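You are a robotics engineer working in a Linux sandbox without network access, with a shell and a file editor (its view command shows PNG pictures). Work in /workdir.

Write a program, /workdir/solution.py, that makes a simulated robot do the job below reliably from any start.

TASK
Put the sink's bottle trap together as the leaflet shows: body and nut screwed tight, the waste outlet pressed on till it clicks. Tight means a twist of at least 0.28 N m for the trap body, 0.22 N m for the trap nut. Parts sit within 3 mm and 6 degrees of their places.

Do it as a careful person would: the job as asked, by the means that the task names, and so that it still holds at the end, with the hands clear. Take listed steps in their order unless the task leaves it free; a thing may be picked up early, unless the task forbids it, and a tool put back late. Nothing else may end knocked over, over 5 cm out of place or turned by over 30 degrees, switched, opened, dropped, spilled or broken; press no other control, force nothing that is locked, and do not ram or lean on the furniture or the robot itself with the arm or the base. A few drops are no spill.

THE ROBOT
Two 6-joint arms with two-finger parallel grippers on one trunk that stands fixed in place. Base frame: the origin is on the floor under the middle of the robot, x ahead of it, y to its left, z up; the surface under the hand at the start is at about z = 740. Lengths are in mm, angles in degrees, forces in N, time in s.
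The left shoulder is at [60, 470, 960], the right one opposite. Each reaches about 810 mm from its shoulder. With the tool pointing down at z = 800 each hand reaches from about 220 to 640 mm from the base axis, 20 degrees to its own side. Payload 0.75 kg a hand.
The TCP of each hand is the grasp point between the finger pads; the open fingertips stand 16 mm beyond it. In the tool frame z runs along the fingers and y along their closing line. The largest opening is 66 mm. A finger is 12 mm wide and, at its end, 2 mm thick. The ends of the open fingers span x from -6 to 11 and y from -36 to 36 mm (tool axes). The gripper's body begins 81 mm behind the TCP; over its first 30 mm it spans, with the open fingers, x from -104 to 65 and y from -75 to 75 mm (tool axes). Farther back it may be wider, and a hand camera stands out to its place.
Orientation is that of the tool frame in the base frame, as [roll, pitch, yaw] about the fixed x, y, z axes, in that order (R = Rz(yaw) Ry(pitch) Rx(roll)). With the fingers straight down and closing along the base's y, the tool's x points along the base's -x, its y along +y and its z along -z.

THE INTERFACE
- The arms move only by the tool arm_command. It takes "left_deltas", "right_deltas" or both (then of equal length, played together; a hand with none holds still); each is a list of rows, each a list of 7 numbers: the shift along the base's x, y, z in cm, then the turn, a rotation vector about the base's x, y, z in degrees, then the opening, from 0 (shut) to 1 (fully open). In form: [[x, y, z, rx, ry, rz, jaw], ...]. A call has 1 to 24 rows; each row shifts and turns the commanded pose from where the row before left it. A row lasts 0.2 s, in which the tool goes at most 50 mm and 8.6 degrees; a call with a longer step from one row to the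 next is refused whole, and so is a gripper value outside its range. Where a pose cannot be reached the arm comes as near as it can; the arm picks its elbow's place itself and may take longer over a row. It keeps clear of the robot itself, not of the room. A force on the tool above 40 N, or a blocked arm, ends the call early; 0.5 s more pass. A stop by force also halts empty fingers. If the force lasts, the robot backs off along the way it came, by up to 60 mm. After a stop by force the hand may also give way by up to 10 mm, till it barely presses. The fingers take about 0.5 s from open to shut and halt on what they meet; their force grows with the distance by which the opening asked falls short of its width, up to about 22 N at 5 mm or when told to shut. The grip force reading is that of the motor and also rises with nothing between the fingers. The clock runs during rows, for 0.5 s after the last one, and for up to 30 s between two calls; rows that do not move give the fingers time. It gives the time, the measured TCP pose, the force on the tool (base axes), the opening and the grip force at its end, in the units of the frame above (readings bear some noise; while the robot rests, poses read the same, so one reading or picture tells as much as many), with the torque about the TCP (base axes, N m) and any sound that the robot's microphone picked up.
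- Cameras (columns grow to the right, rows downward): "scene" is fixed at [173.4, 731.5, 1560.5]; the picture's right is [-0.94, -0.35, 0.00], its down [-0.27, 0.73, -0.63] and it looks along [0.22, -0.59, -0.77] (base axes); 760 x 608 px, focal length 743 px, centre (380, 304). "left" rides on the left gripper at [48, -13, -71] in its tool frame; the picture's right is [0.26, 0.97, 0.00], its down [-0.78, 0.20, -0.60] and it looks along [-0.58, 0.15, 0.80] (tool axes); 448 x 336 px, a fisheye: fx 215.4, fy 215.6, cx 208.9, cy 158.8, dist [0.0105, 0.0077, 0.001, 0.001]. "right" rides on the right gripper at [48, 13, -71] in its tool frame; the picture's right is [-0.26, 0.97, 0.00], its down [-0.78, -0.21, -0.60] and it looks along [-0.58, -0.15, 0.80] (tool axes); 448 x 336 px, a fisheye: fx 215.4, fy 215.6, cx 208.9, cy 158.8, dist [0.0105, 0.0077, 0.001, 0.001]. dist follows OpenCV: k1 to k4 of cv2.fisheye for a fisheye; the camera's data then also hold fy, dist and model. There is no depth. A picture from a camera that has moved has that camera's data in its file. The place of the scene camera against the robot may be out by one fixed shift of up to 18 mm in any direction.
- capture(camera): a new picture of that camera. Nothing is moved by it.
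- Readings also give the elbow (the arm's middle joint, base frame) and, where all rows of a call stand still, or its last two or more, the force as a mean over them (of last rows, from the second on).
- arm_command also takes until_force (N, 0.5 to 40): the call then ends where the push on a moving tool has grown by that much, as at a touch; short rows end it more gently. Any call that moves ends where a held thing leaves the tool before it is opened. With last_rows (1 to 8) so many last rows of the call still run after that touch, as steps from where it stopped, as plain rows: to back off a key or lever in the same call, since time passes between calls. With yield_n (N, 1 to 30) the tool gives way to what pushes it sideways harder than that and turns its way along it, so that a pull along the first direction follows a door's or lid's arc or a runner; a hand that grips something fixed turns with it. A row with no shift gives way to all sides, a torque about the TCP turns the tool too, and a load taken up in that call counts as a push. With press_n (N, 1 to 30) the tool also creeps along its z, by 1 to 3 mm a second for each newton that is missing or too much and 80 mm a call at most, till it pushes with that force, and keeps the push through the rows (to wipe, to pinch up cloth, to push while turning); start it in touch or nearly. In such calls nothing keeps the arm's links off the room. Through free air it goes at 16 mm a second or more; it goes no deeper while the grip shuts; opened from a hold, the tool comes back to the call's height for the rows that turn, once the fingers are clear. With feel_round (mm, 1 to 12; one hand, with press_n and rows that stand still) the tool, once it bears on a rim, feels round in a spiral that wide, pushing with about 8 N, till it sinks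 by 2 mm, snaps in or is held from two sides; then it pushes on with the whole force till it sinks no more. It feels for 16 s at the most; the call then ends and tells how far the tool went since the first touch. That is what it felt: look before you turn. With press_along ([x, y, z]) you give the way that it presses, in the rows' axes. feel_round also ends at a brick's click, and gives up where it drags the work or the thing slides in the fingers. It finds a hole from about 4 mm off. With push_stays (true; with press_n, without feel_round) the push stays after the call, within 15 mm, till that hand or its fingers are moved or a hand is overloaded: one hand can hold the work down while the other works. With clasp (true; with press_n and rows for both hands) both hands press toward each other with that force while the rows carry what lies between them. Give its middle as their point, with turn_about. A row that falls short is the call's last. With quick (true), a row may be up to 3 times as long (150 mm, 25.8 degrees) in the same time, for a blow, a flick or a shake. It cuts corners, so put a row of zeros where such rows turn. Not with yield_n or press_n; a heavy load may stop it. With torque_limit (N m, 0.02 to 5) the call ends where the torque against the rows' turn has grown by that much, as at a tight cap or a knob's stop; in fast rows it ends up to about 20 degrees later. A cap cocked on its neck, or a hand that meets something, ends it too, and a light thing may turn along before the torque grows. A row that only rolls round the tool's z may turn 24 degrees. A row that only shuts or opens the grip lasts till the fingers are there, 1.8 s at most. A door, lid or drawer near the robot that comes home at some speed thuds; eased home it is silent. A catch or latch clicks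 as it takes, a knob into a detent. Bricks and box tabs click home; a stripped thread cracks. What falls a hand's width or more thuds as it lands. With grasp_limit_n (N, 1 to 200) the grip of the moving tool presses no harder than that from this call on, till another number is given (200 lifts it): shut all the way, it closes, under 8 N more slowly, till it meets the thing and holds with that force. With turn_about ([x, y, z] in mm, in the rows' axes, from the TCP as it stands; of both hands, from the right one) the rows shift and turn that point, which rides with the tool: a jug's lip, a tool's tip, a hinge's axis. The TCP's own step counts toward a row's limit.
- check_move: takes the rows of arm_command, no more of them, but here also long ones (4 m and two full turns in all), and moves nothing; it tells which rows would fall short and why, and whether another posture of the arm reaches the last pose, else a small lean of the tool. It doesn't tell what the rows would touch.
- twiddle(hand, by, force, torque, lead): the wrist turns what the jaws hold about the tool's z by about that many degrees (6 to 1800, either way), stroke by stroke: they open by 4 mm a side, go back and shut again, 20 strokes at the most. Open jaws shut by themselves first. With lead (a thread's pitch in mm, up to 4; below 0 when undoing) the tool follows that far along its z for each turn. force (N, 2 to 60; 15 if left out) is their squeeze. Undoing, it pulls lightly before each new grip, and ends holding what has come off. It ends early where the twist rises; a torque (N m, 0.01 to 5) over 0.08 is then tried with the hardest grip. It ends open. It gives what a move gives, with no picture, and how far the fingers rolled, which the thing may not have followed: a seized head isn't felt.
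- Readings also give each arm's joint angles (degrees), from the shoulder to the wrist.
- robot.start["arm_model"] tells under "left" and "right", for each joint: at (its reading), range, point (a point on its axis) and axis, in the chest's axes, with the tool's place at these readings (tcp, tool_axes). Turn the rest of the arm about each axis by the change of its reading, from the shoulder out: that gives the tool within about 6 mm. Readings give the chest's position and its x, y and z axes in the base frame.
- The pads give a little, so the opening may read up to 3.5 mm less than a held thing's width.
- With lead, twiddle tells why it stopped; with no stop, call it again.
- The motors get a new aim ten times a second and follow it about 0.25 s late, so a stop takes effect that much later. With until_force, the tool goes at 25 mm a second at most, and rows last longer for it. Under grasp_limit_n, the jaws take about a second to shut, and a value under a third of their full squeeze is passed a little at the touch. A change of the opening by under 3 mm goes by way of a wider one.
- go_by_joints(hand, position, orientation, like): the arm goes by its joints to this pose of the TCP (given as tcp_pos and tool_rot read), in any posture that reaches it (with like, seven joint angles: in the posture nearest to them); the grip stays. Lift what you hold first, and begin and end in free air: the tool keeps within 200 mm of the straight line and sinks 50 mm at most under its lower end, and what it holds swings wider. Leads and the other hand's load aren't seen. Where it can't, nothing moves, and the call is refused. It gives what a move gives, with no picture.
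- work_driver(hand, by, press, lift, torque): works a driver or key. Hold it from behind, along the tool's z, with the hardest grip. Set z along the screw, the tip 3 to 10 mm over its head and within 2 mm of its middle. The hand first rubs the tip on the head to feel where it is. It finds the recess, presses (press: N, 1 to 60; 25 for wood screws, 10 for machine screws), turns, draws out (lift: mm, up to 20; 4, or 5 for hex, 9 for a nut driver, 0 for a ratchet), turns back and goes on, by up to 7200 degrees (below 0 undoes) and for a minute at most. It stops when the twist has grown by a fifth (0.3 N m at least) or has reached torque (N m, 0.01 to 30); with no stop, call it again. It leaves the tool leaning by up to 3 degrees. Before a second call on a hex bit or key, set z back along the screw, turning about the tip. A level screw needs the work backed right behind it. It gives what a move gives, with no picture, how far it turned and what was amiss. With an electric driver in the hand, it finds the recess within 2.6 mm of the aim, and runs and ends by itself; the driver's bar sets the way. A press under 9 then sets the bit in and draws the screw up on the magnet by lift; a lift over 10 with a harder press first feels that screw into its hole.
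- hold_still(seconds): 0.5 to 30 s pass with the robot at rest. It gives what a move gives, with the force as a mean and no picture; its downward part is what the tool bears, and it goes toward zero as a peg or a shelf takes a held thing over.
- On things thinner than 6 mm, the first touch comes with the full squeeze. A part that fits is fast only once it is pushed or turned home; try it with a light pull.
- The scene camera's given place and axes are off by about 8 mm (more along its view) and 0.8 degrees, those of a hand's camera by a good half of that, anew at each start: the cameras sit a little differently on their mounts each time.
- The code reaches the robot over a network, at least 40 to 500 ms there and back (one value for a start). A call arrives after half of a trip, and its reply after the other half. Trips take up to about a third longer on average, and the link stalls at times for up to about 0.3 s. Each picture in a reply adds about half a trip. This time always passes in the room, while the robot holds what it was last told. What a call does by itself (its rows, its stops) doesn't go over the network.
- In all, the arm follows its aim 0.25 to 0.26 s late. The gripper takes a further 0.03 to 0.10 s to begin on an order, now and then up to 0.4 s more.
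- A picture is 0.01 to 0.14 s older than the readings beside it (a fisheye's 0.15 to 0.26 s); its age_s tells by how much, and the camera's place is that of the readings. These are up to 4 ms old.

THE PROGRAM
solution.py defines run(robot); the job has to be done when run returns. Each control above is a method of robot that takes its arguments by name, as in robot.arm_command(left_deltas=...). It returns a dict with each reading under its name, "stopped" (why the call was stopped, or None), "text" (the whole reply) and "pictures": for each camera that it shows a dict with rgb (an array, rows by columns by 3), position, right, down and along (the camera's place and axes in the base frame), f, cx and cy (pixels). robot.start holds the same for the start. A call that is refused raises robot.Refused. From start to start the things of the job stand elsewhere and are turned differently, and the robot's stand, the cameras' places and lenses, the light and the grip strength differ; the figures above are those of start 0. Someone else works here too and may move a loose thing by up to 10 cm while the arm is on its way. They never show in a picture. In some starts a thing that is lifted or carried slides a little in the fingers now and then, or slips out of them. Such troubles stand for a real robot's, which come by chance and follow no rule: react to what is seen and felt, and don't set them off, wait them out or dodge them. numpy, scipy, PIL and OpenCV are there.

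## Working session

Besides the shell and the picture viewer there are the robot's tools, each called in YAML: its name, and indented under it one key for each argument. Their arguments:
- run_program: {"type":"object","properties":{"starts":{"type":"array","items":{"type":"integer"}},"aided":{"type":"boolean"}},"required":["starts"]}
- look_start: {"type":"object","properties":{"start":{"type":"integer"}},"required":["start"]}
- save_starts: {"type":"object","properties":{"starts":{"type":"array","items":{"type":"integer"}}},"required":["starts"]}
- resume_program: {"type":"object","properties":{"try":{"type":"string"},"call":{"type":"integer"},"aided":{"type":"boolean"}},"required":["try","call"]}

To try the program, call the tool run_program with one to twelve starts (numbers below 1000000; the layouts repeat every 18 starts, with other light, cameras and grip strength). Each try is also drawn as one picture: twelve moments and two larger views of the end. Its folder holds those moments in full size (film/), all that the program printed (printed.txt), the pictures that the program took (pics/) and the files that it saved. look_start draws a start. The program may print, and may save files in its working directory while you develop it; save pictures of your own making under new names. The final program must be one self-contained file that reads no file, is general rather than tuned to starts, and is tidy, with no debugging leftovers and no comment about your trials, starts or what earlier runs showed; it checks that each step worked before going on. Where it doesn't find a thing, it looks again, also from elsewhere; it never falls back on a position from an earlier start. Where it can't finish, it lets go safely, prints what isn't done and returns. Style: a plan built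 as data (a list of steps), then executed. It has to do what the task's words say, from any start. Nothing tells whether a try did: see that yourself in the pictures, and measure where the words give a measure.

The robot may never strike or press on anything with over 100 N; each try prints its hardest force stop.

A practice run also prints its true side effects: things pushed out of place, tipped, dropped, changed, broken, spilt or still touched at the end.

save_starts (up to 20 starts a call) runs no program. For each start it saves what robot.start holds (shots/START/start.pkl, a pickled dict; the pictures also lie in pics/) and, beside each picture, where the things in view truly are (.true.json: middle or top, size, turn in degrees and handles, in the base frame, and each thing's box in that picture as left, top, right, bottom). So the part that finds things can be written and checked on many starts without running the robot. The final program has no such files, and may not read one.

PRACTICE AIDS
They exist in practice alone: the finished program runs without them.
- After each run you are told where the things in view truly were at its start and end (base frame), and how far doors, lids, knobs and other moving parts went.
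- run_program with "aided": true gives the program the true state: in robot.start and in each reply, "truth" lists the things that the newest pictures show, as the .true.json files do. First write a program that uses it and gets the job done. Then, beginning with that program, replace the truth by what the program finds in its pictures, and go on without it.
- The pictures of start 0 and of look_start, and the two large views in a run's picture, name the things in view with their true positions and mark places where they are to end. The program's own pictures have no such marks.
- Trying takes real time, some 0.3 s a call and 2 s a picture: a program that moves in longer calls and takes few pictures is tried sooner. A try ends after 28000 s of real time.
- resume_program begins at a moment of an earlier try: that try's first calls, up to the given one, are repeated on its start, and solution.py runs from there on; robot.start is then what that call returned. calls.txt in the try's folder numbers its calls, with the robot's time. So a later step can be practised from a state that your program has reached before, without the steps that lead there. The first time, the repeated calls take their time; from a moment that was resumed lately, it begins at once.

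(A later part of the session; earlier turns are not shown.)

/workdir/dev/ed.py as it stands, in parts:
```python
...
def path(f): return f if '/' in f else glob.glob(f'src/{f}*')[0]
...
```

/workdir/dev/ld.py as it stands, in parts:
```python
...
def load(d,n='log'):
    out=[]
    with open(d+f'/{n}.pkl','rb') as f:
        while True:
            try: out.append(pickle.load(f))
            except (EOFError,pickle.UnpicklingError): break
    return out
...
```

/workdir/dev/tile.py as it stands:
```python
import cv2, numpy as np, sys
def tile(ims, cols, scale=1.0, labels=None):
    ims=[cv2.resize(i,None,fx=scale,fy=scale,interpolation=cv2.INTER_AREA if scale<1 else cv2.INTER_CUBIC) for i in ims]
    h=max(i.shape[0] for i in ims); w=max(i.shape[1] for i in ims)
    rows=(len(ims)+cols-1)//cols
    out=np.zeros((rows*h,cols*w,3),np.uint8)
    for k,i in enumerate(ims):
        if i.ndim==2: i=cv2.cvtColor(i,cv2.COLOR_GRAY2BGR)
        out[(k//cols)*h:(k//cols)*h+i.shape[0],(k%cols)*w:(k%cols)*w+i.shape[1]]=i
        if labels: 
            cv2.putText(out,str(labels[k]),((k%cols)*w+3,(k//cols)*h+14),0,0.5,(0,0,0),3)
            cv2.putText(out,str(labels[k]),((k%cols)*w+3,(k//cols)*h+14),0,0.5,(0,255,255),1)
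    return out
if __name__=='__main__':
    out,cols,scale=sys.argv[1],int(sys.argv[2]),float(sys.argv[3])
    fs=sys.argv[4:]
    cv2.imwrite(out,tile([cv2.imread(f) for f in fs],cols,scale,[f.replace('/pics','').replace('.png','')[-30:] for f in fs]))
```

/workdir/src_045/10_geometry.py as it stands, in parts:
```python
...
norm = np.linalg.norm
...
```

run_program:
  starts: [700,701,702,703,704,705,706,707,708,709,710,711]

```text
start 700: the program ran to its end; ended at 973 s after 584 calls; force stops 0; side effects: none; picture: runs/045_start700/film.png
truly, at the start (base frame, mm): trap cup middle [327.0, 172.0, 773.0], turned -84.0 degrees; black trap seal middle [402.0, 371.0, 754.0], turned -94.0 degrees; inlet pipe middle [540.0, 77.0, 790.0], turned -17.0 degrees; red washer middle [337.0, 61.0, 744.0], turned -107.0 degrees; waste sieve middle [425.0, -60.0, 762.0], turned 112.0 degrees; trap body middle [455.0, 120.0, 782.0], turned -74.0 degrees; trap nut middle [462.0, -231.0, 752.0], turned -74.0 degrees; waste outlet middle [555.0, 151.0, 761.0], turned -100.0 degrees; blue tray middle [453.0, -78.0, 746.0], turned -91.0 degrees
truly, at the end (base frame, mm): trap cup middle [341.0, 195.0, 773.0], turned 81.0 degrees; black trap seal middle [341.0, 195.0, 794.0], turned 100.0 degrees; inlet pipe middle [342.0, 195.0, 886.0], turned -23.0 degrees; waste sieve middle [341.0, 195.0, 959.0], turned 123.0 degrees; trap body middle [345.0, 209.0, 838.0], turned 77.0 degrees; trap nut middle [341.0, 195.0, 881.0], turned -141.0 degrees; waste outlet middle [342.0, 195.0, 941.0], turned -113.0 degrees; blue tray middle [464.0, 332.0, 746.0], turned -94.0 degrees; blue tray middle [453.0, -78.0, 746.0], turned -91.0 degrees
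The body is tightened with 0.51 N m.
The nut is tightened with 0.40 N m.
The bottle trap is put together.

start 701: the program ran to its end; ended at 1001 s after 566 calls; force stops 0; side effects: none; picture: runs/045_start701/film.png
truly, at the start (base frame, mm): trap cup middle [491.0, 200.0, 773.0], turned 139.0 degrees; black trap seal middle [356.0, 432.0, 754.0], turned -93.0 degrees; inlet pipe middle [575.0, -33.0, 790.0], turned 118.0 degrees; red washer middle [346.0, 241.0, 744.0], turned -63.0 degrees; waste sieve middle [291.0, 146.0, 758.0], turned 154.0 degrees; trap body middle [459.0, 447.0, 786.0], turned 86.0 degrees; trap nut middle [423.0, -189.0, 752.0], turned 116.0 degrees; waste outlet middle [397.0, 156.0, 761.0], turned -78.0 degrees; blue tray middle [408.0, -25.0, 746.0], turned -90.0 degrees; blue tray middle [419.0, 393.0, 746.0], turned -93.0 degrees
truly, at the end (base frame, mm): trap cup middle [346.0, -7.0, 777.0], turned 155.0 degrees; black trap seal middle [346.0, -7.0, 798.0], turned -161.0 degrees; inlet pipe middle [346.0, -7.0, 890.0], turned -106.0 degrees; waste sieve middle [346.0, -7.0, 963.0], turned 141.0 degrees; trap body middle [352.0, 7.0, 842.0], turned 69.0 degrees; trap nut middle [346.0, -7.0, 885.0], turned -115.0 degrees; waste outlet middle [346.0, -7.0, 945.0], turned -95.0 degrees; blue tray middle [418.0, 393.0, 746.0], turned -93.0 degrees; bottle trap leaflet middle [706.0, 287.0, 873.0], turned -101.0 degrees
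The body is tightened with 0.52 N m.
The nut is tightened with 0.40 N m.
The bottle trap is put together.

start 702: the program ran to its end; ended at 1287 s after 697 calls; force stops 0; side effects: none; picture: runs/045_start702/film.png
truly, at the start (base frame, mm): trap cup middle [391.0, 164.0, 773.0], turned -10.0 degrees; black trap seal middle [328.0, 378.0, 754.0], turned -81.0 degrees; inlet pipe middle [531.0, 203.0, 790.0], turned 147.0 degrees; red washer middle [274.0, 160.0, 744.0], turned -125.0 degrees; waste sieve middle [518.0, 131.0, 758.0], turned 79.0 degrees; trap body middle [450.0, 327.0, 786.0], turned 83.0 degrees; trap nut middle [331.0, -172.0, 752.0], turned 65.0 degrees; waste outlet middle [322.0, 17.0, 765.0], turned -52.0 degrees; blue tray middle [408.0, -25.0, 746.0], turned -90.0 degrees; blue tray middle [397.0, 353.0, 746.0], turned -81.0 degrees; bottle trap leaflet middle [678.0, 355.0, 873.0], turned -88.0 degrees
truly, at the end (base frame, mm): trap cup middle [392.0, 116.0, 773.0], turned 4.0 degrees; black trap seal middle [391.0, 116.0, 794.0], turned -67.0 degrees; waste sieve middle [392.0, 117.0, 959.0], turned 88.0 degrees; trap body middle [397.0, 129.0, 838.0], turned 68.0 degrees; waste outlet middle [392.0, 116.0, 941.0], turned -39.0 degrees; blue tray middle [397.0, 353.0, 746.0], turned -81.0 degrees; bottle trap leaflet middle [678.0, 355.0, 873.0], turned -88.0 degrees
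While trying to tighten the body: the left arm stopped short: stopped in row 11 (left hand): the held thing left the tool; the commanded pose is now the measured one.
The body is tightened with 0.49 N m.
The nut is tightened with 0.51 N m.
While trying to put the sieve in: the sieve is not in the fingers.
While clearing the hands: the left arm stopped short: stopped in row 1 (left hand): the held thing left the tool; the commanded pose is now the measured one.
The bottle trap is put together.

start 703: the program ran to its end; ended at 971 s after 577 calls; force stops 0; side effects: none; picture: runs/045_start703/film.png
truly, at the start (base frame, mm): trap cup middle [533.0, 184.0, 773.0], turned -43.0 degrees; black trap seal middle [417.0, 397.0, 754.0], turned -90.0 degrees; inlet pipe middle [381.0, -7.0, 794.0], turned 24.0 degrees; red washer middle [446.0, 150.0, 744.0], turned 102.0 degrees; waste sieve middle [313.0, 151.0, 758.0], turned 167.0 degrees; trap body middle [530.0, 389.0, 786.0], turned -29.0 degrees; trap nut middle [405.0, -157.0, 752.0], turned -154.0 degrees; waste outlet middle [538.0, -178.0, 761.0], turned -175.0 degrees; blue tray middle [458.0, -25.0, 746.0], turned -90.0 degrees; blue tray middle [482.0, 363.0, 746.0], turned -90.0 degrees
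truly, at the end (base frame, mm): trap cup middle [361.0, 225.0, 773.0], turned 92.0 degrees; black trap seal middle [361.0, 225.0, 794.0], turned 84.0 degrees; inlet pipe middle [361.0, 225.0, 886.0], turned 40.0 degrees; waste sieve middle [361.0, 225.0, 959.0], turned 130.0 degrees; trap body middle [364.0, 239.0, 838.0], turned 77.0 degrees; trap nut middle [361.0, 225.0, 881.0], turned 91.0 degrees; waste outlet middle [361.0, 225.0, 941.0], turned -151.0 degrees; blue tray middle [482.0, 363.0, 746.0], turned -90.0 degrees
The body is tightened with 0.42 N m.
The nut is tightened with 0.40 N m.
The bottle trap is put together.

start 704: the program ran to its end; ended at 1008 s after 557 calls; force stops 0; side effects: none; picture: runs/045_start704/film.png
truly, at the start (base frame, mm): trap cup middle [437.0, 70.0, 773.0], turned -110.0 degrees; black trap seal middle [293.0, 300.0, 754.0], turned -96.0 degrees; inlet pipe middle [515.0, -203.0, 790.0], turned -64.0 degrees; red washer middle [272.0, -5.0, 744.0], turned -63.0 degrees; waste sieve middle [455.0, -26.0, 758.0], turned 35.0 degrees; trap body middle [454.0, 279.0, 786.0], turned -61.0 degrees; trap nut middle [283.0, 75.0, 752.0], turned 158.0 degrees; waste outlet middle [301.0, -224.0, 765.0], turned -158.0 degrees; blue tray middle [354.0, 258.0, 746.0], turned -96.0 degrees; blue tray middle [344.0, -196.0, 746.0], turned -82.0 degrees; bottle trap leaflet middle [643.0, 138.0, 873.0], turned -83.0 degrees
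truly, at the end (base frame, mm): trap cup middle [394.0, 78.0, 773.0], turned 44.0 degrees; black trap seal middle [394.0, 78.0, 794.0], turned 79.0 degrees; inlet pipe middle [394.0, 78.0, 886.0], turned -32.0 degrees; waste sieve middle [394.0, 78.0, 959.0], turned 45.0 degrees; trap body middle [399.0, 91.0, 838.0], turned 68.0 degrees; trap nut middle [394.0, 78.0, 881.0], turned 147.0 degrees; waste outlet middle [394.0, 78.0, 941.0], turned -114.0 degrees; blue tray middle [354.0, 258.0, 746.0], turned -96.0 degrees; blue tray middle [344.0, -197.0, 746.0], turned -82.0 degrees
The body is tightened with 0.55 N m.
The nut is tightened with 0.37 N m.
The bottle trap is put together.

start 705: the program ran to its end; ended at 1127 s after 674 calls; force stops 0; side effects: none; picture: runs/045_start705/film.png
truly, at the start (base frame, mm): trap cup middle [482.0, 104.0, 773.0], turned -96.0 degrees; black trap seal middle [393.0, 350.0, 754.0], turned -90.0 degrees; inlet pipe middle [427.0, -183.0, 790.0], turned 120.0 degrees; red washer middle [343.0, 431.0, 744.0], turned 163.0 degrees; waste sieve middle [529.0, -210.0, 758.0], turned -111.0 degrees; trap body middle [385.0, 98.0, 782.0], turned 59.0 degrees; trap nut middle [552.0, -44.0, 756.0], turned 101.0 degrees; waste outlet middle [579.0, 46.0, 761.0], turned -105.0 degrees; blue tray middle [458.0, -75.0, 746.0], turned -90.0 degrees; blue tray middle [458.0, 315.0, 746.0], turned -90.0 degrees
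truly, at the end (base frame, mm): trap cup middle [385.0, -65.0, 777.0], turned 164.0 degrees; black trap seal middle [385.0, -64.0, 798.0], turned -91.0 degrees; inlet pipe middle [385.0, -65.0, 890.0], turned 97.0 degrees; waste sieve middle [385.0, -65.0, 963.0], turned -84.0 degrees; trap body middle [394.0, -76.0, 842.0], turned -51.0 degrees; trap nut middle [385.0, -65.0, 885.0], turned 128.0 degrees; waste outlet middle [385.0, -65.0, 945.0], turned -109.0 degrees; blue tray middle [458.0, 315.0, 746.0], turned -90.0 degrees; blue tray middle [458.0, -74.0, 746.0], turned -90.0 degrees
While trying to tighten the body: the right arm stopped short: stopped in row 8 (right hand): the held thing left the tool; the commanded pose is now the measured one.
The body is tightened with 0.41 N m.
The nut is tightened with 0.45 N m.
The bottle trap is put together.

start 706: the program ran to its end; ended at 1035 s after 554 calls; force stops 0; side effects: none; picture: runs/045_start706/film.png
truly, at the start (base frame, mm): trap cup middle [531.0, 24.0, 773.0], turned 31.0 degrees; black trap seal middle [288.0, 322.0, 754.0], turned -88.0 degrees; inlet pipe middle [513.0, -89.0, 794.0], turned -12.0 degrees; red washer middle [496.0, 129.0, 744.0], turned 94.0 degrees; waste sieve middle [441.0, 25.0, 758.0], turned 137.0 degrees; trap body middle [382.0, 312.0, 786.0], turned -115.0 degrees; trap nut middle [303.0, 95.0, 752.0], turned 19.0 degrees; waste outlet middle [562.0, -194.0, 761.0], turned 106.0 degrees; blue tray middle [409.0, -131.0, 746.0], turned -88.0 degrees; blue tray middle [354.0, 289.0, 746.0], turned -88.0 degrees; bottle trap leaflet middle [705.0, 216.0, 873.0], turned -87.0 degrees
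truly, at the end (base frame, mm): trap cup middle [341.0, 6.0, 773.0], turned -117.0 degrees; black trap seal middle [341.0, 6.0, 794.0], turned 160.0 degrees; inlet pipe middle [341.0, 6.0, 886.0], turned 7.0 degrees; waste sieve middle [341.0, 5.0, 959.0], turned -154.0 degrees; trap body middle [346.0, 20.0, 838.0], turned 70.0 degrees; trap nut middle [341.0, 6.0, 881.0], turned -23.0 degrees; waste outlet middle [341.0, 6.0, 941.0], turned 168.0 degrees; blue tray middle [354.0, 289.0, 746.0], turned -88.0 degrees; blue tray middle [409.0, -131.0, 746.0], turned -88.0 degrees
The body is tightened with 0.50 N m.
The nut is tightened with 0.35 N m.
The bottle trap is put together.

start 707: the program ran to its end; ended at 891 s after 555 calls; force stops 0; side effects: none; picture: runs/045_start707/film.png
truly, at the start (base frame, mm): trap cup middle [432.0, 115.0, 773.0], turned 38.0 degrees; black trap seal middle [349.0, 396.0, 754.0], turned -83.0 degrees; inlet pipe middle [449.0, -57.0, 794.0], turned -59.0 degrees; red washer middle [336.0, 138.0, 744.0], turned -15.0 degrees; waste sieve middle [536.0, 182.0, 758.0], turned -159.0 degrees; trap body middle [369.0, 306.0, 786.0], turned 166.0 degrees; trap nut middle [380.0, -85.0, 756.0], turned -168.0 degrees; waste outlet middle [553.0, -36.0, 761.0], turned -108.0 degrees; blue tray middle [408.0, -70.0, 746.0], turned -76.0 degrees; blue tray middle [418.0, 370.0, 746.0], turned -83.0 degrees; bottle trap leaflet middle [698.0, 295.0, 873.0], turned -95.0 degrees
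truly, at the end (base frame, mm): trap cup middle [375.0, 64.0, 773.0], turned -96.0 degrees; black trap seal middle [375.0, 63.0, 794.0], turned -177.0 degrees; inlet pipe middle [375.0, 64.0, 886.0], turned -47.0 degrees; waste sieve middle [375.0, 63.0, 959.0], turned -162.0 degrees; trap body middle [380.0, 77.0, 838.0], turned 70.0 degrees; trap nut middle [375.0, 64.0, 881.0], turned -165.0 degrees; waste outlet middle [375.0, 64.0, 941.0], turned -58.0 degrees; blue tray middle [418.0, 370.0, 746.0], turned -83.0 degrees; blue tray middle [408.0, -71.0, 746.0], turned -76.0 degrees; bottle trap leaflet middle [698.0, 295.0, 873.0], turned -95.0 degrees
The body is tightened with 0.53 N m.
The nut is tightened with 0.38 N m.
The bottle trap is put together.

start 708: the program ran to its end; ended at 1202 s after 604 calls; force stops 0; side effects: none; picture: runs/045_start708/film.png
truly, at the start (base frame, mm): trap cup middle [317.0, -11.0, 773.0], turned 124.0 degrees; black trap seal middle [391.0, 270.0, 754.0], turned -96.0 degrees; inlet pipe middle [436.0, 31.0, 790.0], turned -102.0 degrees; red washer middle [310.0, 72.0, 744.0], turned -147.0 degrees; waste sieve middle [382.0, -234.0, 762.0], turned -43.0 degrees; trap body middle [548.0, 177.0, 786.0], turned 30.0 degrees; trap nut middle [627.0, -141.0, 752.0], turned -23.0 degrees; waste outlet middle [567.0, -323.0, 761.0], turned 58.0 degrees; blue tray middle [458.0, -175.0, 746.0], turned -90.0 degrees; blue tray middle [452.0, 229.0, 746.0], turned -96.0 degrees
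truly, at the end (base frame, mm): trap cup middle [361.0, -38.0, 773.0], turned 50.0 degrees; black trap seal middle [361.0, -38.0, 794.0], turned -116.0 degrees; inlet pipe middle [361.0, -38.0, 886.0], turned -114.0 degrees; waste sieve middle [362.0, -38.0, 959.0], turned -80.0 degrees; trap body middle [370.0, -49.0, 838.0], turned -52.0 degrees; trap nut middle [361.0, -38.0, 881.0], turned 23.0 degrees; waste outlet middle [361.0, -38.0, 941.0], turned 96.0 degrees; blue tray middle [452.0, 229.0, 746.0], turned -96.0 degrees; blue tray middle [458.0, -175.0, 746.0], turned -90.0 degrees
The body is tightened with 0.48 N m.
The nut is tightened with 0.37 N m.
The bottle trap is put together.

start 709: the program ran to its end; ended at 930 s after 550 calls; force stops 0; side effects: none; picture: runs/045_start709/film.png
truly, at the start (base frame, mm): trap cup middle [296.0, 179.0, 773.0], turned 90.0 degrees; black trap seal middle [260.0, 401.0, 754.0], turned -83.0 degrees; inlet pipe middle [455.0, 187.0, 790.0], turned 140.0 degrees; red washer middle [318.0, 321.0, 748.0], turned -104.0 degrees; waste sieve middle [405.0, 115.0, 758.0], turned 129.0 degrees; trap body middle [359.0, 500.0, 782.0], turned -135.0 degrees; trap nut middle [527.0, 24.0, 752.0], turned 100.0 degrees; waste outlet middle [444.0, -146.0, 761.0], turned 6.0 degrees; blue tray middle [358.0, -25.0, 746.0], turned -90.0 degrees; blue tray middle [328.0, 374.0, 746.0], turned -83.0 degrees; bottle trap leaflet middle [660.0, 312.0, 873.0], turned -106.0 degrees
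truly, at the end (base frame, mm): trap cup middle [340.0, 11.0, 777.0], turned -27.0 degrees; black trap seal middle [340.0, 11.0, 798.0], turned -153.0 degrees; inlet pipe middle [340.0, 11.0, 890.0], turned 119.0 degrees; waste sieve middle [340.0, 10.0, 963.0], turned 138.0 degrees; trap body middle [344.0, 25.0, 842.0], turned 72.0 degrees; trap nut middle [340.0, 11.0, 885.0], turned 45.0 degrees; waste outlet middle [340.0, 11.0, 945.0], turned -8.0 degrees; blue tray middle [329.0, 374.0, 746.0], turned -83.0 degrees; bottle trap leaflet middle [660.0, 312.0, 873.0], turned -106.0 degrees; blue tray middle [359.0, -26.0, 746.0], turned -90.0 degrees
The body is tightened with 0.54 N m.
The nut is tightened with 0.41 N m.
The bottle trap is put together.

start 710: the program ran to its end; ended at 1046 s after 657 calls; force stops 0; side effects: none; picture: runs/045_start710/film.png
truly, at the start (base frame, mm): trap cup middle [463.0, 209.0, 773.0], turned -28.0 degrees; black trap seal middle [266.0, 413.0, 754.0], turned -94.0 degrees; inlet pipe middle [372.0, 234.0, 790.0], turned -29.0 degrees; red washer middle [405.0, 107.0, 744.0], turned 162.0 degrees; waste sieve middle [345.0, -8.0, 762.0], turned -29.0 degrees; trap body middle [376.0, 320.0, 786.0], turned 173.0 degrees; trap nut middle [310.0, 87.0, 752.0], turned 108.0 degrees; waste outlet middle [506.0, -116.0, 761.0], turned -4.0 degrees; blue tray middle [358.0, -25.0, 746.0], turned -90.0 degrees; blue tray middle [329.0, 374.0, 746.0], turned -94.0 degrees; bottle trap leaflet middle [646.0, 311.0, 873.0], turned -92.0 degrees
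truly, at the end (base frame, mm): trap cup middle [361.0, -169.0, 773.0], turned -151.0 degrees; black trap seal middle [361.0, -169.0, 794.0], turned 144.0 degrees; inlet pipe middle [361.0, -169.0, 886.0], turned -72.0 degrees; waste sieve middle [361.0, -170.0, 959.0], turned -42.0 degrees; trap body middle [369.0, -181.0, 838.0], turned -55.0 degrees; trap nut middle [361.0, -169.0, 881.0], turned 50.0 degrees; waste outlet middle [361.0, -169.0, 941.0], turned 65.0 degrees; blue tray middle [329.0, 374.0, 746.0], turned -94.0 degrees; bottle trap leaflet middle [646.0, 311.0, 873.0], turned -92.0 degrees; blue tray middle [364.0, -26.0, 746.0], turned -90.0 degrees
The body is tightened with 0.48 N m.
The nut is tightened with 0.36 N m.
The bottle trap is put together.

start 711: the program ran to its end; ended at 1002 s after 556 calls; force stops 0; side effects: none; picture: runs/045_start711/film.png
truly, at the start (base frame, mm): trap cup middle [388.0, 147.0, 773.0], turned -169.0 degrees; black trap seal middle [341.0, 361.0, 754.0], turned -93.0 degrees; inlet pipe middle [612.0, -89.0, 790.0], turned -156.0 degrees; red washer middle [292.0, 211.0, 744.0], turned 61.0 degrees; waste sieve middle [423.0, -184.0, 758.0], turned -168.0 degrees; trap body middle [420.0, 255.0, 786.0], turned -20.0 degrees; trap nut middle [563.0, -208.0, 752.0], turned -85.0 degrees; waste outlet middle [579.0, 110.0, 761.0], turned -175.0 degrees; blue tray middle [458.0, -75.0, 746.0], turned -90.0 degrees; blue tray middle [404.0, 323.0, 746.0], turned -93.0 degrees
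truly, at the end (base frame, mm): trap cup middle [367.0, 67.0, 773.0], turned -65.0 degrees; black trap seal middle [367.0, 67.0, 794.0], turned 18.0 degrees; inlet pipe middle [367.0, 67.0, 886.0], turned -138.0 degrees; waste sieve middle [367.0, 68.0, 959.0], turned 166.0 degrees; trap body middle [373.0, 80.0, 838.0], turned 67.0 degrees; trap nut middle [367.0, 67.0, 881.0], turned -96.0 degrees; waste outlet middle [367.0, 67.0, 941.0], turned 165.0 degrees; blue tray middle [404.0, 323.0, 746.0], turned -93.0 degrees; blue tray middle [458.0, -75.0, 746.0], turned -90.0 degrees
The body is tightened with 0.47 N m.
The nut is tightened with 0.45 N m.
The bottle trap is put together.
```

```bash
cd /workdir; ls runs/045_start702 runs/045_start702/film | head -40; ls runs/045_start702/pics | tail -12
```

```text
runs/045_start702:
calls.txt
film
film.png
pics
printed.txt
solution.py

runs/045_start702/film:
00_0s.png
01_38s.png
02_105s.png
03_150s.png
04_211s.png
05_297s.png
06_464s.png
07_643s.png
08_838s.png
09_979s.png
10_1151s.png
11_1287s.png
712_left.json
712_left.png
716_left.json
716_left.png
726_left.json
726_left.png
728_left.json
728_left.png
733_left.json
733_left.png
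748_left.json
748_left.png
```

View /workdir/runs/045_start702/film.png

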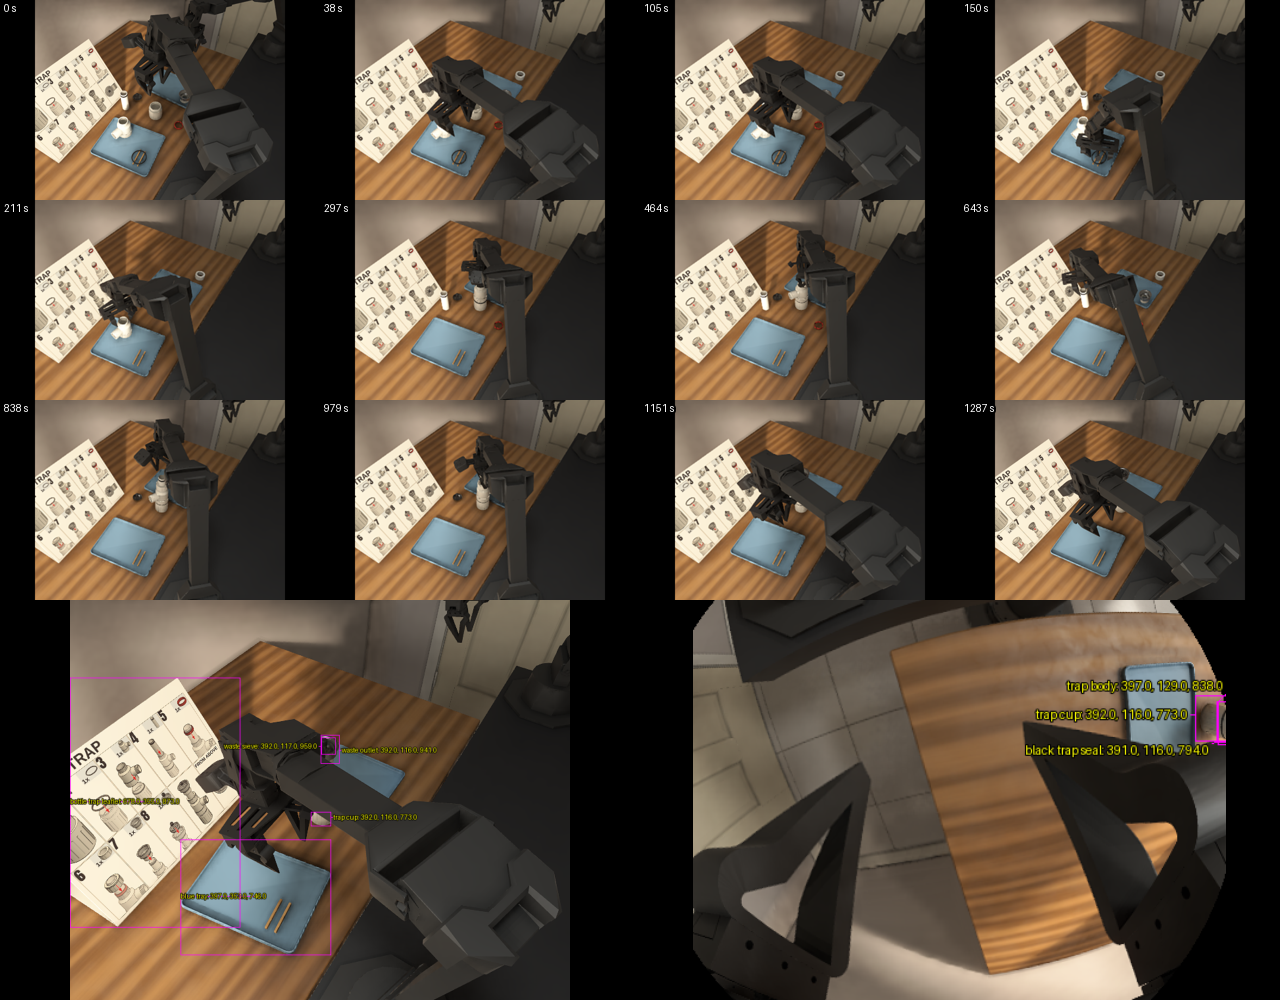

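```bash
cd /workdir && rm -f view/* && cat > /tmp/wash.py <<'E'
import cv2,glob,numpy as np,os,json
tiles=[]
for s in range(700,712):
    fs=sorted(glob.glob(f'runs/045_start{s}/pics/*.png'),key=lambda f:int(os.path.basename(f).split('_')[0]))
    fs=[f for f in fs if 'scene' not in f]
    ends={700:(341,195,0),701:(346,-7,4),702:(392,116,0),703:(361,225,0),704:(394,78,0),705:(385,-65,4),706:(341,6,0),707:(375,64,0),708:(361,-38,0),709:(340,11,4),710:(361,-169,0),711:(367,67,0)}[s]
    P=np.array([ends[0],ends[1],884+ends[2]],float)
    best=[]
    for f in fs:
        j=json.load(open(f[:-4]+'.json'))
        d=P-np.array(j['position']); c=np.array([d@j['right'],d@j['down'],d@j['along']])
        if c[2]<20 or np.linalg.norm(d)>230: continue
        th=np.arctan2(np.hypot(*c[:2]),c[2]); u=c[:2]/np.hypot(*c[:2])*th*215+(j['cx'],j['cy'])
        im=cv2.imread(f); x,y=int(u[0]),int(u[1])
        pad=cv2.copyMakeBorder(im,200,200,200,200,cv2.BORDER_CONSTANT)
        if not(0<x<448 and 0<y<336): continue
        cr=pad[y+200-70:y+200+70,x+200-70:x+200+70]
        b,g,r=cv2.split(cr[30:110,30:110].astype(int))
        red=((r>2.2*g)&(r>2.2*b)&(r>40)).sum()
        best.append((red,f,cr))
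    red,f,cr=max(best,key=lambda t:t[0])
    t=cv2.resize(cr,(300,300),interpolation=cv2.INTER_CUBIC)
    cv2.putText(t,f'{s} {os.path.basename(f)[:-4]}',(4,16),0,0.5,(0,255,255),1)
    tiles.append(t)
cv2.imwrite('view/w.png',np.vstack([np.hstack(tiles[i:i+4]) for i in (0,4,8)]))
E
python3 /tmp/wash.py; ls runs/045_start702/pics | grep png | sort -n | tail -32 | tr '\n' ' '; cat dev/vv.py | head -30; grep -n -i "left the tool\|thud\|crack" runs/045_start7*/calls.txt | cut -c1-220 | head
```

```text
529_left.png 544_left.png 559_left.png 561_left.png 563_left.png 566_left.png 582_right.png 584_right.png 614_left.png 617_left.png 621_left.png 627_left.png 629_left.png 640_left.png 659_left.png 662_left.png 665_left.png 685_left.png 687_left.png 689_left.png 693_left.png 696_left.png 699_left.png 702_left.png 705_left.png 708_left.png 712_left.png 716_left.png 726_left.png 728_left.png 733_left.png 748_left.png import sys,glob,cv2,numpy as np,os
# vv.py run:call,call,a-b ...  -> view/s.png
for f in glob.glob('/workdir/view/*'): os.remove(f)
ims=[]
for a in sys.argv[1:]:
    d,cs=a.split(':'); F={int(f[-8:-4]):f for f in glob.glob(f'/workdir/runs/{d}/v[0-9]*.jpg')}
    for c in cs.split(','):
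        ks=[max(F)] if c=='last' else [k for k in sorted(F) if int(c.split('-')[0])<=k<=int(c.split('-')[-1])]
        ims+=[cv2.imread(F[k]) for k in ks]
n=min(4,len(ims)); ims+=[0*ims[0]]*(-len(ims)%n)
cv2.imwrite('/workdir/view/s.png',np.vstack([np.hstack(ims[i:i+n]) for i in range(0,len(ims),n)]))
```

View /workdir/view/w.png

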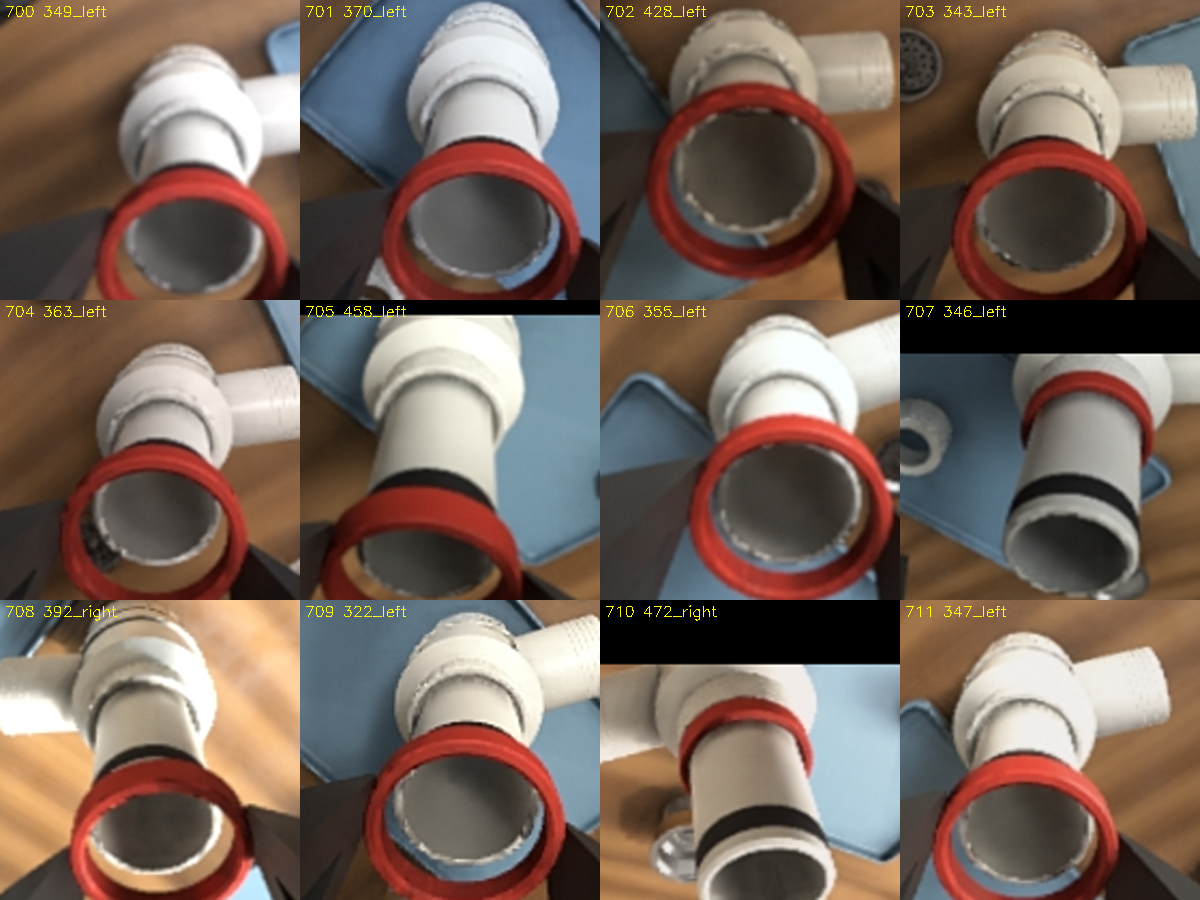

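```bash
cd /workdir && python3 dev/tile.py view/e.png 4 0.9 $(for n in 566_left 582_right 584_right 614_left 685_left 696_left 699_left 705_left 712_left 726_left 733_left 748_left; do echo runs/045_start702/pics/$n.png; done); ls view; head -5 runs/045_start702/calls.txt | cut -c1-200
```

```text
e.png
w.png
1 4.5 s arm_command
2 5.6 s go_by_joints
3 10.0 s arm_command
4 10.2 s capture
5 12.8 s arm_command
```

```bash
cd /workdir && sed -i 's/    red,f,cr=max(best,key=lambda t:t\[0\])/    k=int(np.argmax([t[0] for t in best])); num=lambda t:int(os.path.basename(t[1]).split("_")[0])\n    while s not in (707,710):\n        k+=1\n        if num(best[k])-num(best[k-1])>=8 and ((lambda b,g,r:((r>2.2*g)\&(r>2.2*b)\&(r>40))[95:].sum())(*cv2.split(best[k][2].astype(int))))<150: break\n    red,f,cr=best[k]/' /tmp/wash.py && python3 /tmp/wash.py; ls view
```

```text
e.png
w.png
```

View /workdir/view/e.png

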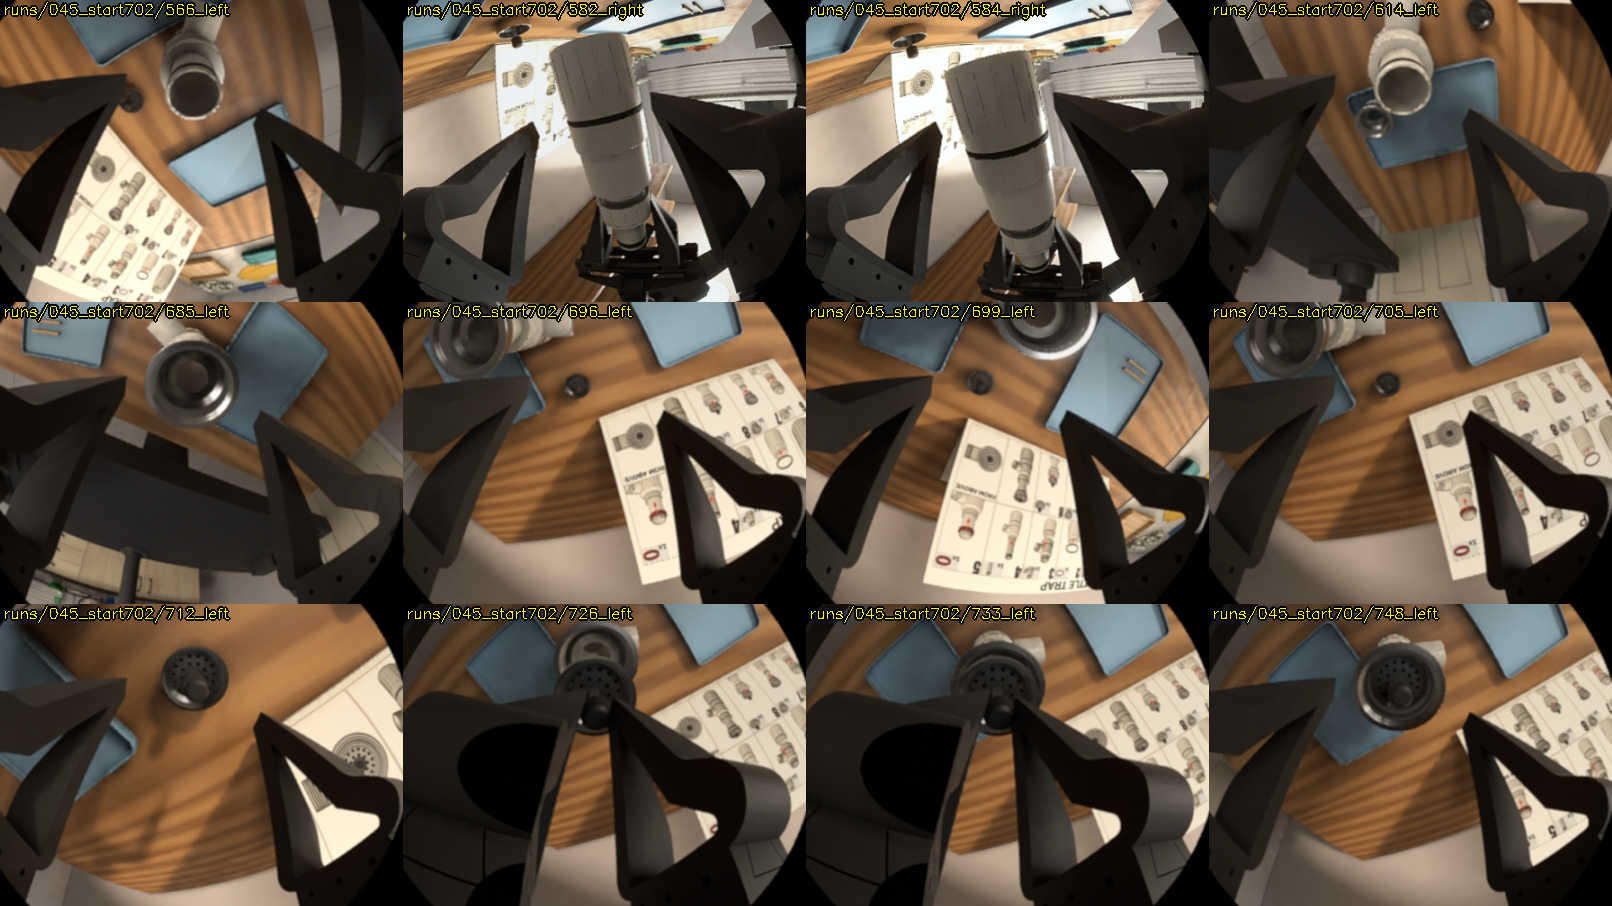

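View /workdir/view/w.png

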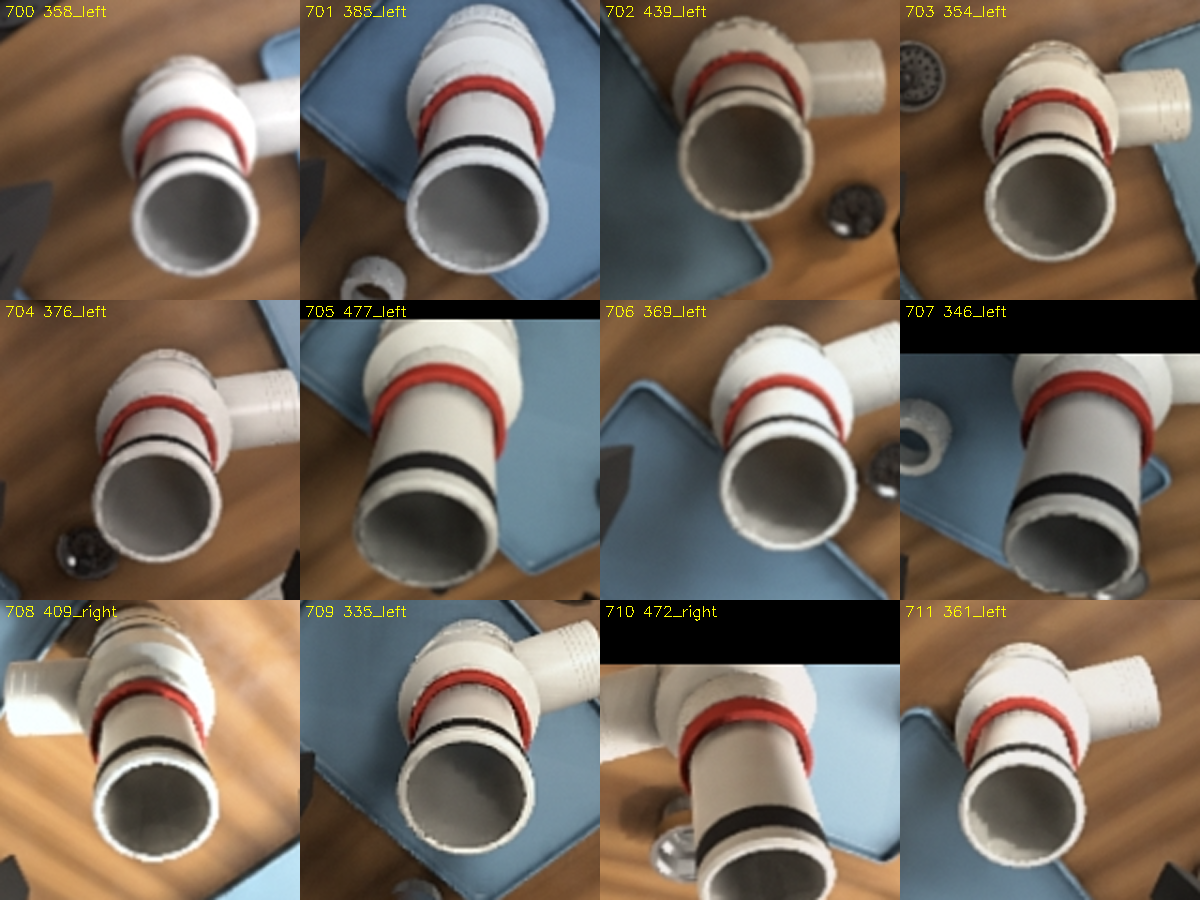

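```bash
cd /workdir && cmp solution.py runs/045_start700/solution.py && echo same; grep -n "#" solution.py | grep -v "# ------" | cut -c1-150 | head -60; grep -n "open(\|pickle\|import \|imwrite\|truth" solution.py | head -20
```

```text
same
464:# grip: height of the fingertips on the part; width: its width there; waists: such pairs for a part that has fallen;
465:# ahead: how far beyond the stack it is held for the camera to see past it;
466:# ring: inner and outer radius, height and stuff of the ring by which it is spotted.
478:RINGS = ("seal", "washer")  # Flat, and the same either way up.
483:# Straight edges of a finger: two ends (y from the pad), the way out of the finger, sample count.
493:# Corners of the convex pieces of a finger.
863:    lifts = (2, 9, 16, 23) if name == "seal" else (2, 9)  # The seal can hang on the cup's rim.
916:# Boxes round the gripper in the tool frame: rail, fisheye camera, its stalk, camera housing, its bracket, wrist.
1145:# Tool poses (x, y, z, heading, tilt) from which the left hand's camera covers its share of the table.
1152:STANDING = 20.0  # The lean up to which a part counts as standing.
1153:PROPPED = 8.0  # The lean from which it counts as propped up by something.
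1154:RING_TOPPLES = 32.0  # The lean at which a ring that stood on edge is let go, to fall flat.
1156:# height: where on the part's axis it is held; pad: the point of the tool that goes there; width: the part's there;
1157:# bank: how far the hand leans to the side.
1601:CREEP = 7.0  # Allowed for the stack creeping away from the arm that screws.
2033:# Heights are those of the part's foot over the cup's: where it meets the rim, rests at first and sits in the end.
2049:# Pictures that show too little can also leave a computation without data.
5:from collections import namedtuple
6:from contextlib import suppress
7:from copy import copy
8:from itertools import islice, product
10:import cv2
11:import numpy as np
12:from scipy.spatial.transform import Rotation
```

```bash
cd /workdir && grep -n "^class View" -A32 solution.py | cut -c1-140; grep -n "^class Stack" -A42 solution.py | cut -c1-140; grep -n "    def look(self" -A22 solution.py | cut -c1-140; grep -n "^def locate" -A16 solution.py | cut -c1-140; grep -n "^def fit" -A8 solution.py | cut -c1-140; cat runs/045_start702/pics/582_right.json | head -c 600
```

```text
513:class View:
514-    """A hand camera's picture with the camera's pose."""
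515-
516-    def __init__(self, picture):
517-        self.focal = np.array([picture["f"], picture["fy"]])
518-        self.centre = np.array([picture["cx"], picture["cy"]])
519-        self.lens = np.r_[np.asarray(picture["dist"])[::-1], 1.0]
520-        axes = np.array([picture["right"], picture["down"], picture["along"]]).T
521-        self.pose = shift(*picture["position"]) @ turn(*turn_of(axes))
522-        self.arm = self.joints = self.warmth = self.redness = None
523-        self.around = []
524-        smooth = cv2.GaussianBlur(picture["rgb"].astype(np.float32), (0, 0), 0.6)
525-        self.image = np.dstack([smooth, smooth.min(2)])
526-        rows, columns = smooth.shape[:2]
527-        v, u = np.mgrid[:rows, :columns]
528-        inside = (u > 1) & (v > 1) & (u < columns - 2) & (v < rows - 2)
529-        self.clear = np.uint8(inside & (np.hypot(u - self.centre[0], v - self.centre[1]) < 1.12 * self.focal[0]))
530-
531-    def project(self, points):
532-        """Pixels of points given in the camera's frame."""
533-        off = np.maximum(np.hypot(points[..., 0], points[..., 1]), 1e-9)
534-        angle = np.arctan2(off, points[..., 2])
535-        return self.centre + self.focal * points[..., :2] * (angle * np.polyval(self.lens, angle ** 2) / off)[..., None]
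536-
537-    def pixels(self, points):
538-        return self.project(apply(inv(self.pose), points))
539-
540-    def shows(self, pixels):
541-        return sample(self.clear, pixels, cv2.INTER_NEAREST) > 0
542-
543-    def hide(self, corners, margin=2):
544-        """Marks what a convex body covers as unusable."""
545-        share = np.linspace(0, 1, 7)[:, None, None, None]
1018:class Stack(Thing):
1019-    """The cup with the parts that are on it so far."""
1020-
1021-    def __init__(self, pose, site):
1022-        super().__init__([], pose)
1023-        self.site, self.seats, self.fastened = site, {}, {"cup"}
1024-        self.astray = self.in_the_way = False
1025-        self.seat("cup", 0.0)
1026-
1027-    def seat(self, name, height):
1028-        """Enters a part at this height; None takes it out."""
1029-        self.seats = {part: z for part, z in {**self.seats, name: height}.items() if z is not None}
1030-        self.solids = [pair for part, z in self.seats.items() for pair in solids_of(part, shift(z=z))]
1031-
1032-    def part(self, name):
1033-        return Thing(solids_of(name), self.pose @ shift(z=self.seats[name]))
1034-
1035-    @property
1036-    def portable(self):
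1037-        """Whether it can be lifted; a bare seal on the cup would come off in the fingers."""
1038-        return "seal" not in self.seats or "body" in self.fastened
1039-
1040-    @property
1041-    def top(self):
1042-        return max(z + SHAPES[part][0].height for part, z in self.seats.items())
1043-
1044-
1045-class Bench:
1046-    """The table with its trays, the leaflet, the loose parts and the stack."""
1047-
1048-    def __init__(self, views):
1049-        self.parts, self.lost, self.stack = {}, {}, None
1050-        wood, blue = ground_shares(views)
1051-        self.tray = np.zeros(wood.shape, np.uint8)
1052-        self.tray_headings, rims = [], []
1053-        for _ in TRAYS:
1054-            box = find_tray((blue - wood) * (self.tray == 0))
1055-            cv2.fillConvexPoly(self.tray, np.int32(np.round(box)), len(self.tray_headings) + 1)
1056-            corners = np.c_[box[:, ::-1] * CELL, np.full(4, TRAY_RIM)] + FLOOR[0, 0]
1057-            sides = np.roll(corners, -1, 0) - corners
1058-            self.tray_headings.append(bearing(min(sides, key=norm)))
1059-            rims += [np.linspace(corner, corner + side, 30) for corner, side in zip(corners, sides)]
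1060-        bare = cv2.morphologyEx(np.uint8((wood > 0.25) | (self.tray > 0)), cv2.MORPH_OPEN, disc(15))
967:    def look(self, arm):
968-        view = View(self.robot.capture(camera=arm.side)["pictures"][arm.side])
969-        view.arm, view.joints, view.pose = arm, arm.joints, arm.pose @ arm.mount
970-        whole = view.clear.copy()
971-        for hand in self.arms:
972-            for piece in FINGER_PIECES:
973-                for sign in (1, -1):
974-                    view.hide(apply(hand.pose, on_finger(piece, hand.width, sign)), 2 if hand is arm else 5)
975-        view.judge_colours(whole > view.clear)
976-        for box in HAND_BOXES:
977-            view.hide(apply(self.other(arm).pose, corners_of(box)), 5)
978-        return view
979-
980-
981-# ---------------------------------------------------------------- what stands on the table
982-
983-TRAYS = ((250, 190), (250, 170))
984-LEAFLET_HEIGHT, LEAFLET_SLOPE = 270.0, 2.8
985-ROBOT_FRONT = np.array(list(product((60, 115, 168), range(-560, 561, 20), (790, 815, 838))))
986-SEARCH_ORDER = ("seal", "nut", "cup", "pipe", "body", "washer", "outlet", "sieve")
987-
988-
989-def disc(size):
730:def locate(view, thing, height, reach, depth, others=()):
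731-    """Moves the thing to where the picture bears it out best, by up to reach sideways and depth in height.
732-
733-    It may lean a little about the point at this height. Gives the share of its edges that are borne out.
734-    """
735-    first, shifts, options = thing.pose, grid((reach, 1), (reach, 1), (0, 1)), []
736-    for rise in grid((depth, 2))[:, 0]:
737-        thing.pose = shift(z=rise) @ first
738-        thing.pose = shift(*shifts[search(view, thing, shifts, others).argmax()]) @ thing.pose
739-        pivot = shift(*on_axis(thing.pose, height))
740-        fit([view], [thing], [(thing, pivot, [0.8, 0.8, 6, 5, 5, 0.3])], others, (2, 1.4, 1))
741-        share = agreement(view, thing, others)[0]
742-        options.append((share - 0.07 * (rise / max(depth, 6)) ** 2, (share, thing.pose)))
743-    share, thing.pose = best_of(options)
744-    return share
745-
746-
696:def fit(views, things, free, others=(), reaches=(3, 2, 1.4, 1)):
697-    """Adjusts poses till the things' edges lie on those in the pictures.
698-
699-    free lists (thing or view, frame, spread): the turn and shift, in that frame, that each may be off by.
700-    Returns the covariance of these changes.
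701-    """
702-    first = [inv(frame) @ item.pose for item, frame, _ in free]
703-    spread = np.concatenate([s for _, _, s in free]).astype(float)
704-    x, info = np.zeros(len(spread)), np.diag(spread ** -2.0)
{"position": [311.5, -17.5, 846.9], "right": [-0.7972, 0.5502, 0.2484], "down": [-0.0035, -0.4157, 0.9095], "along": [0.6037, 0.7242, 0.3333], "f": 215.4, "cx": 208.9, "cy": 158.8, "fy": 215.6, "dist": [0.0105, 0.0077, 0.001, 0.001], "model": "fisheye", "age_s": 0.227}
```

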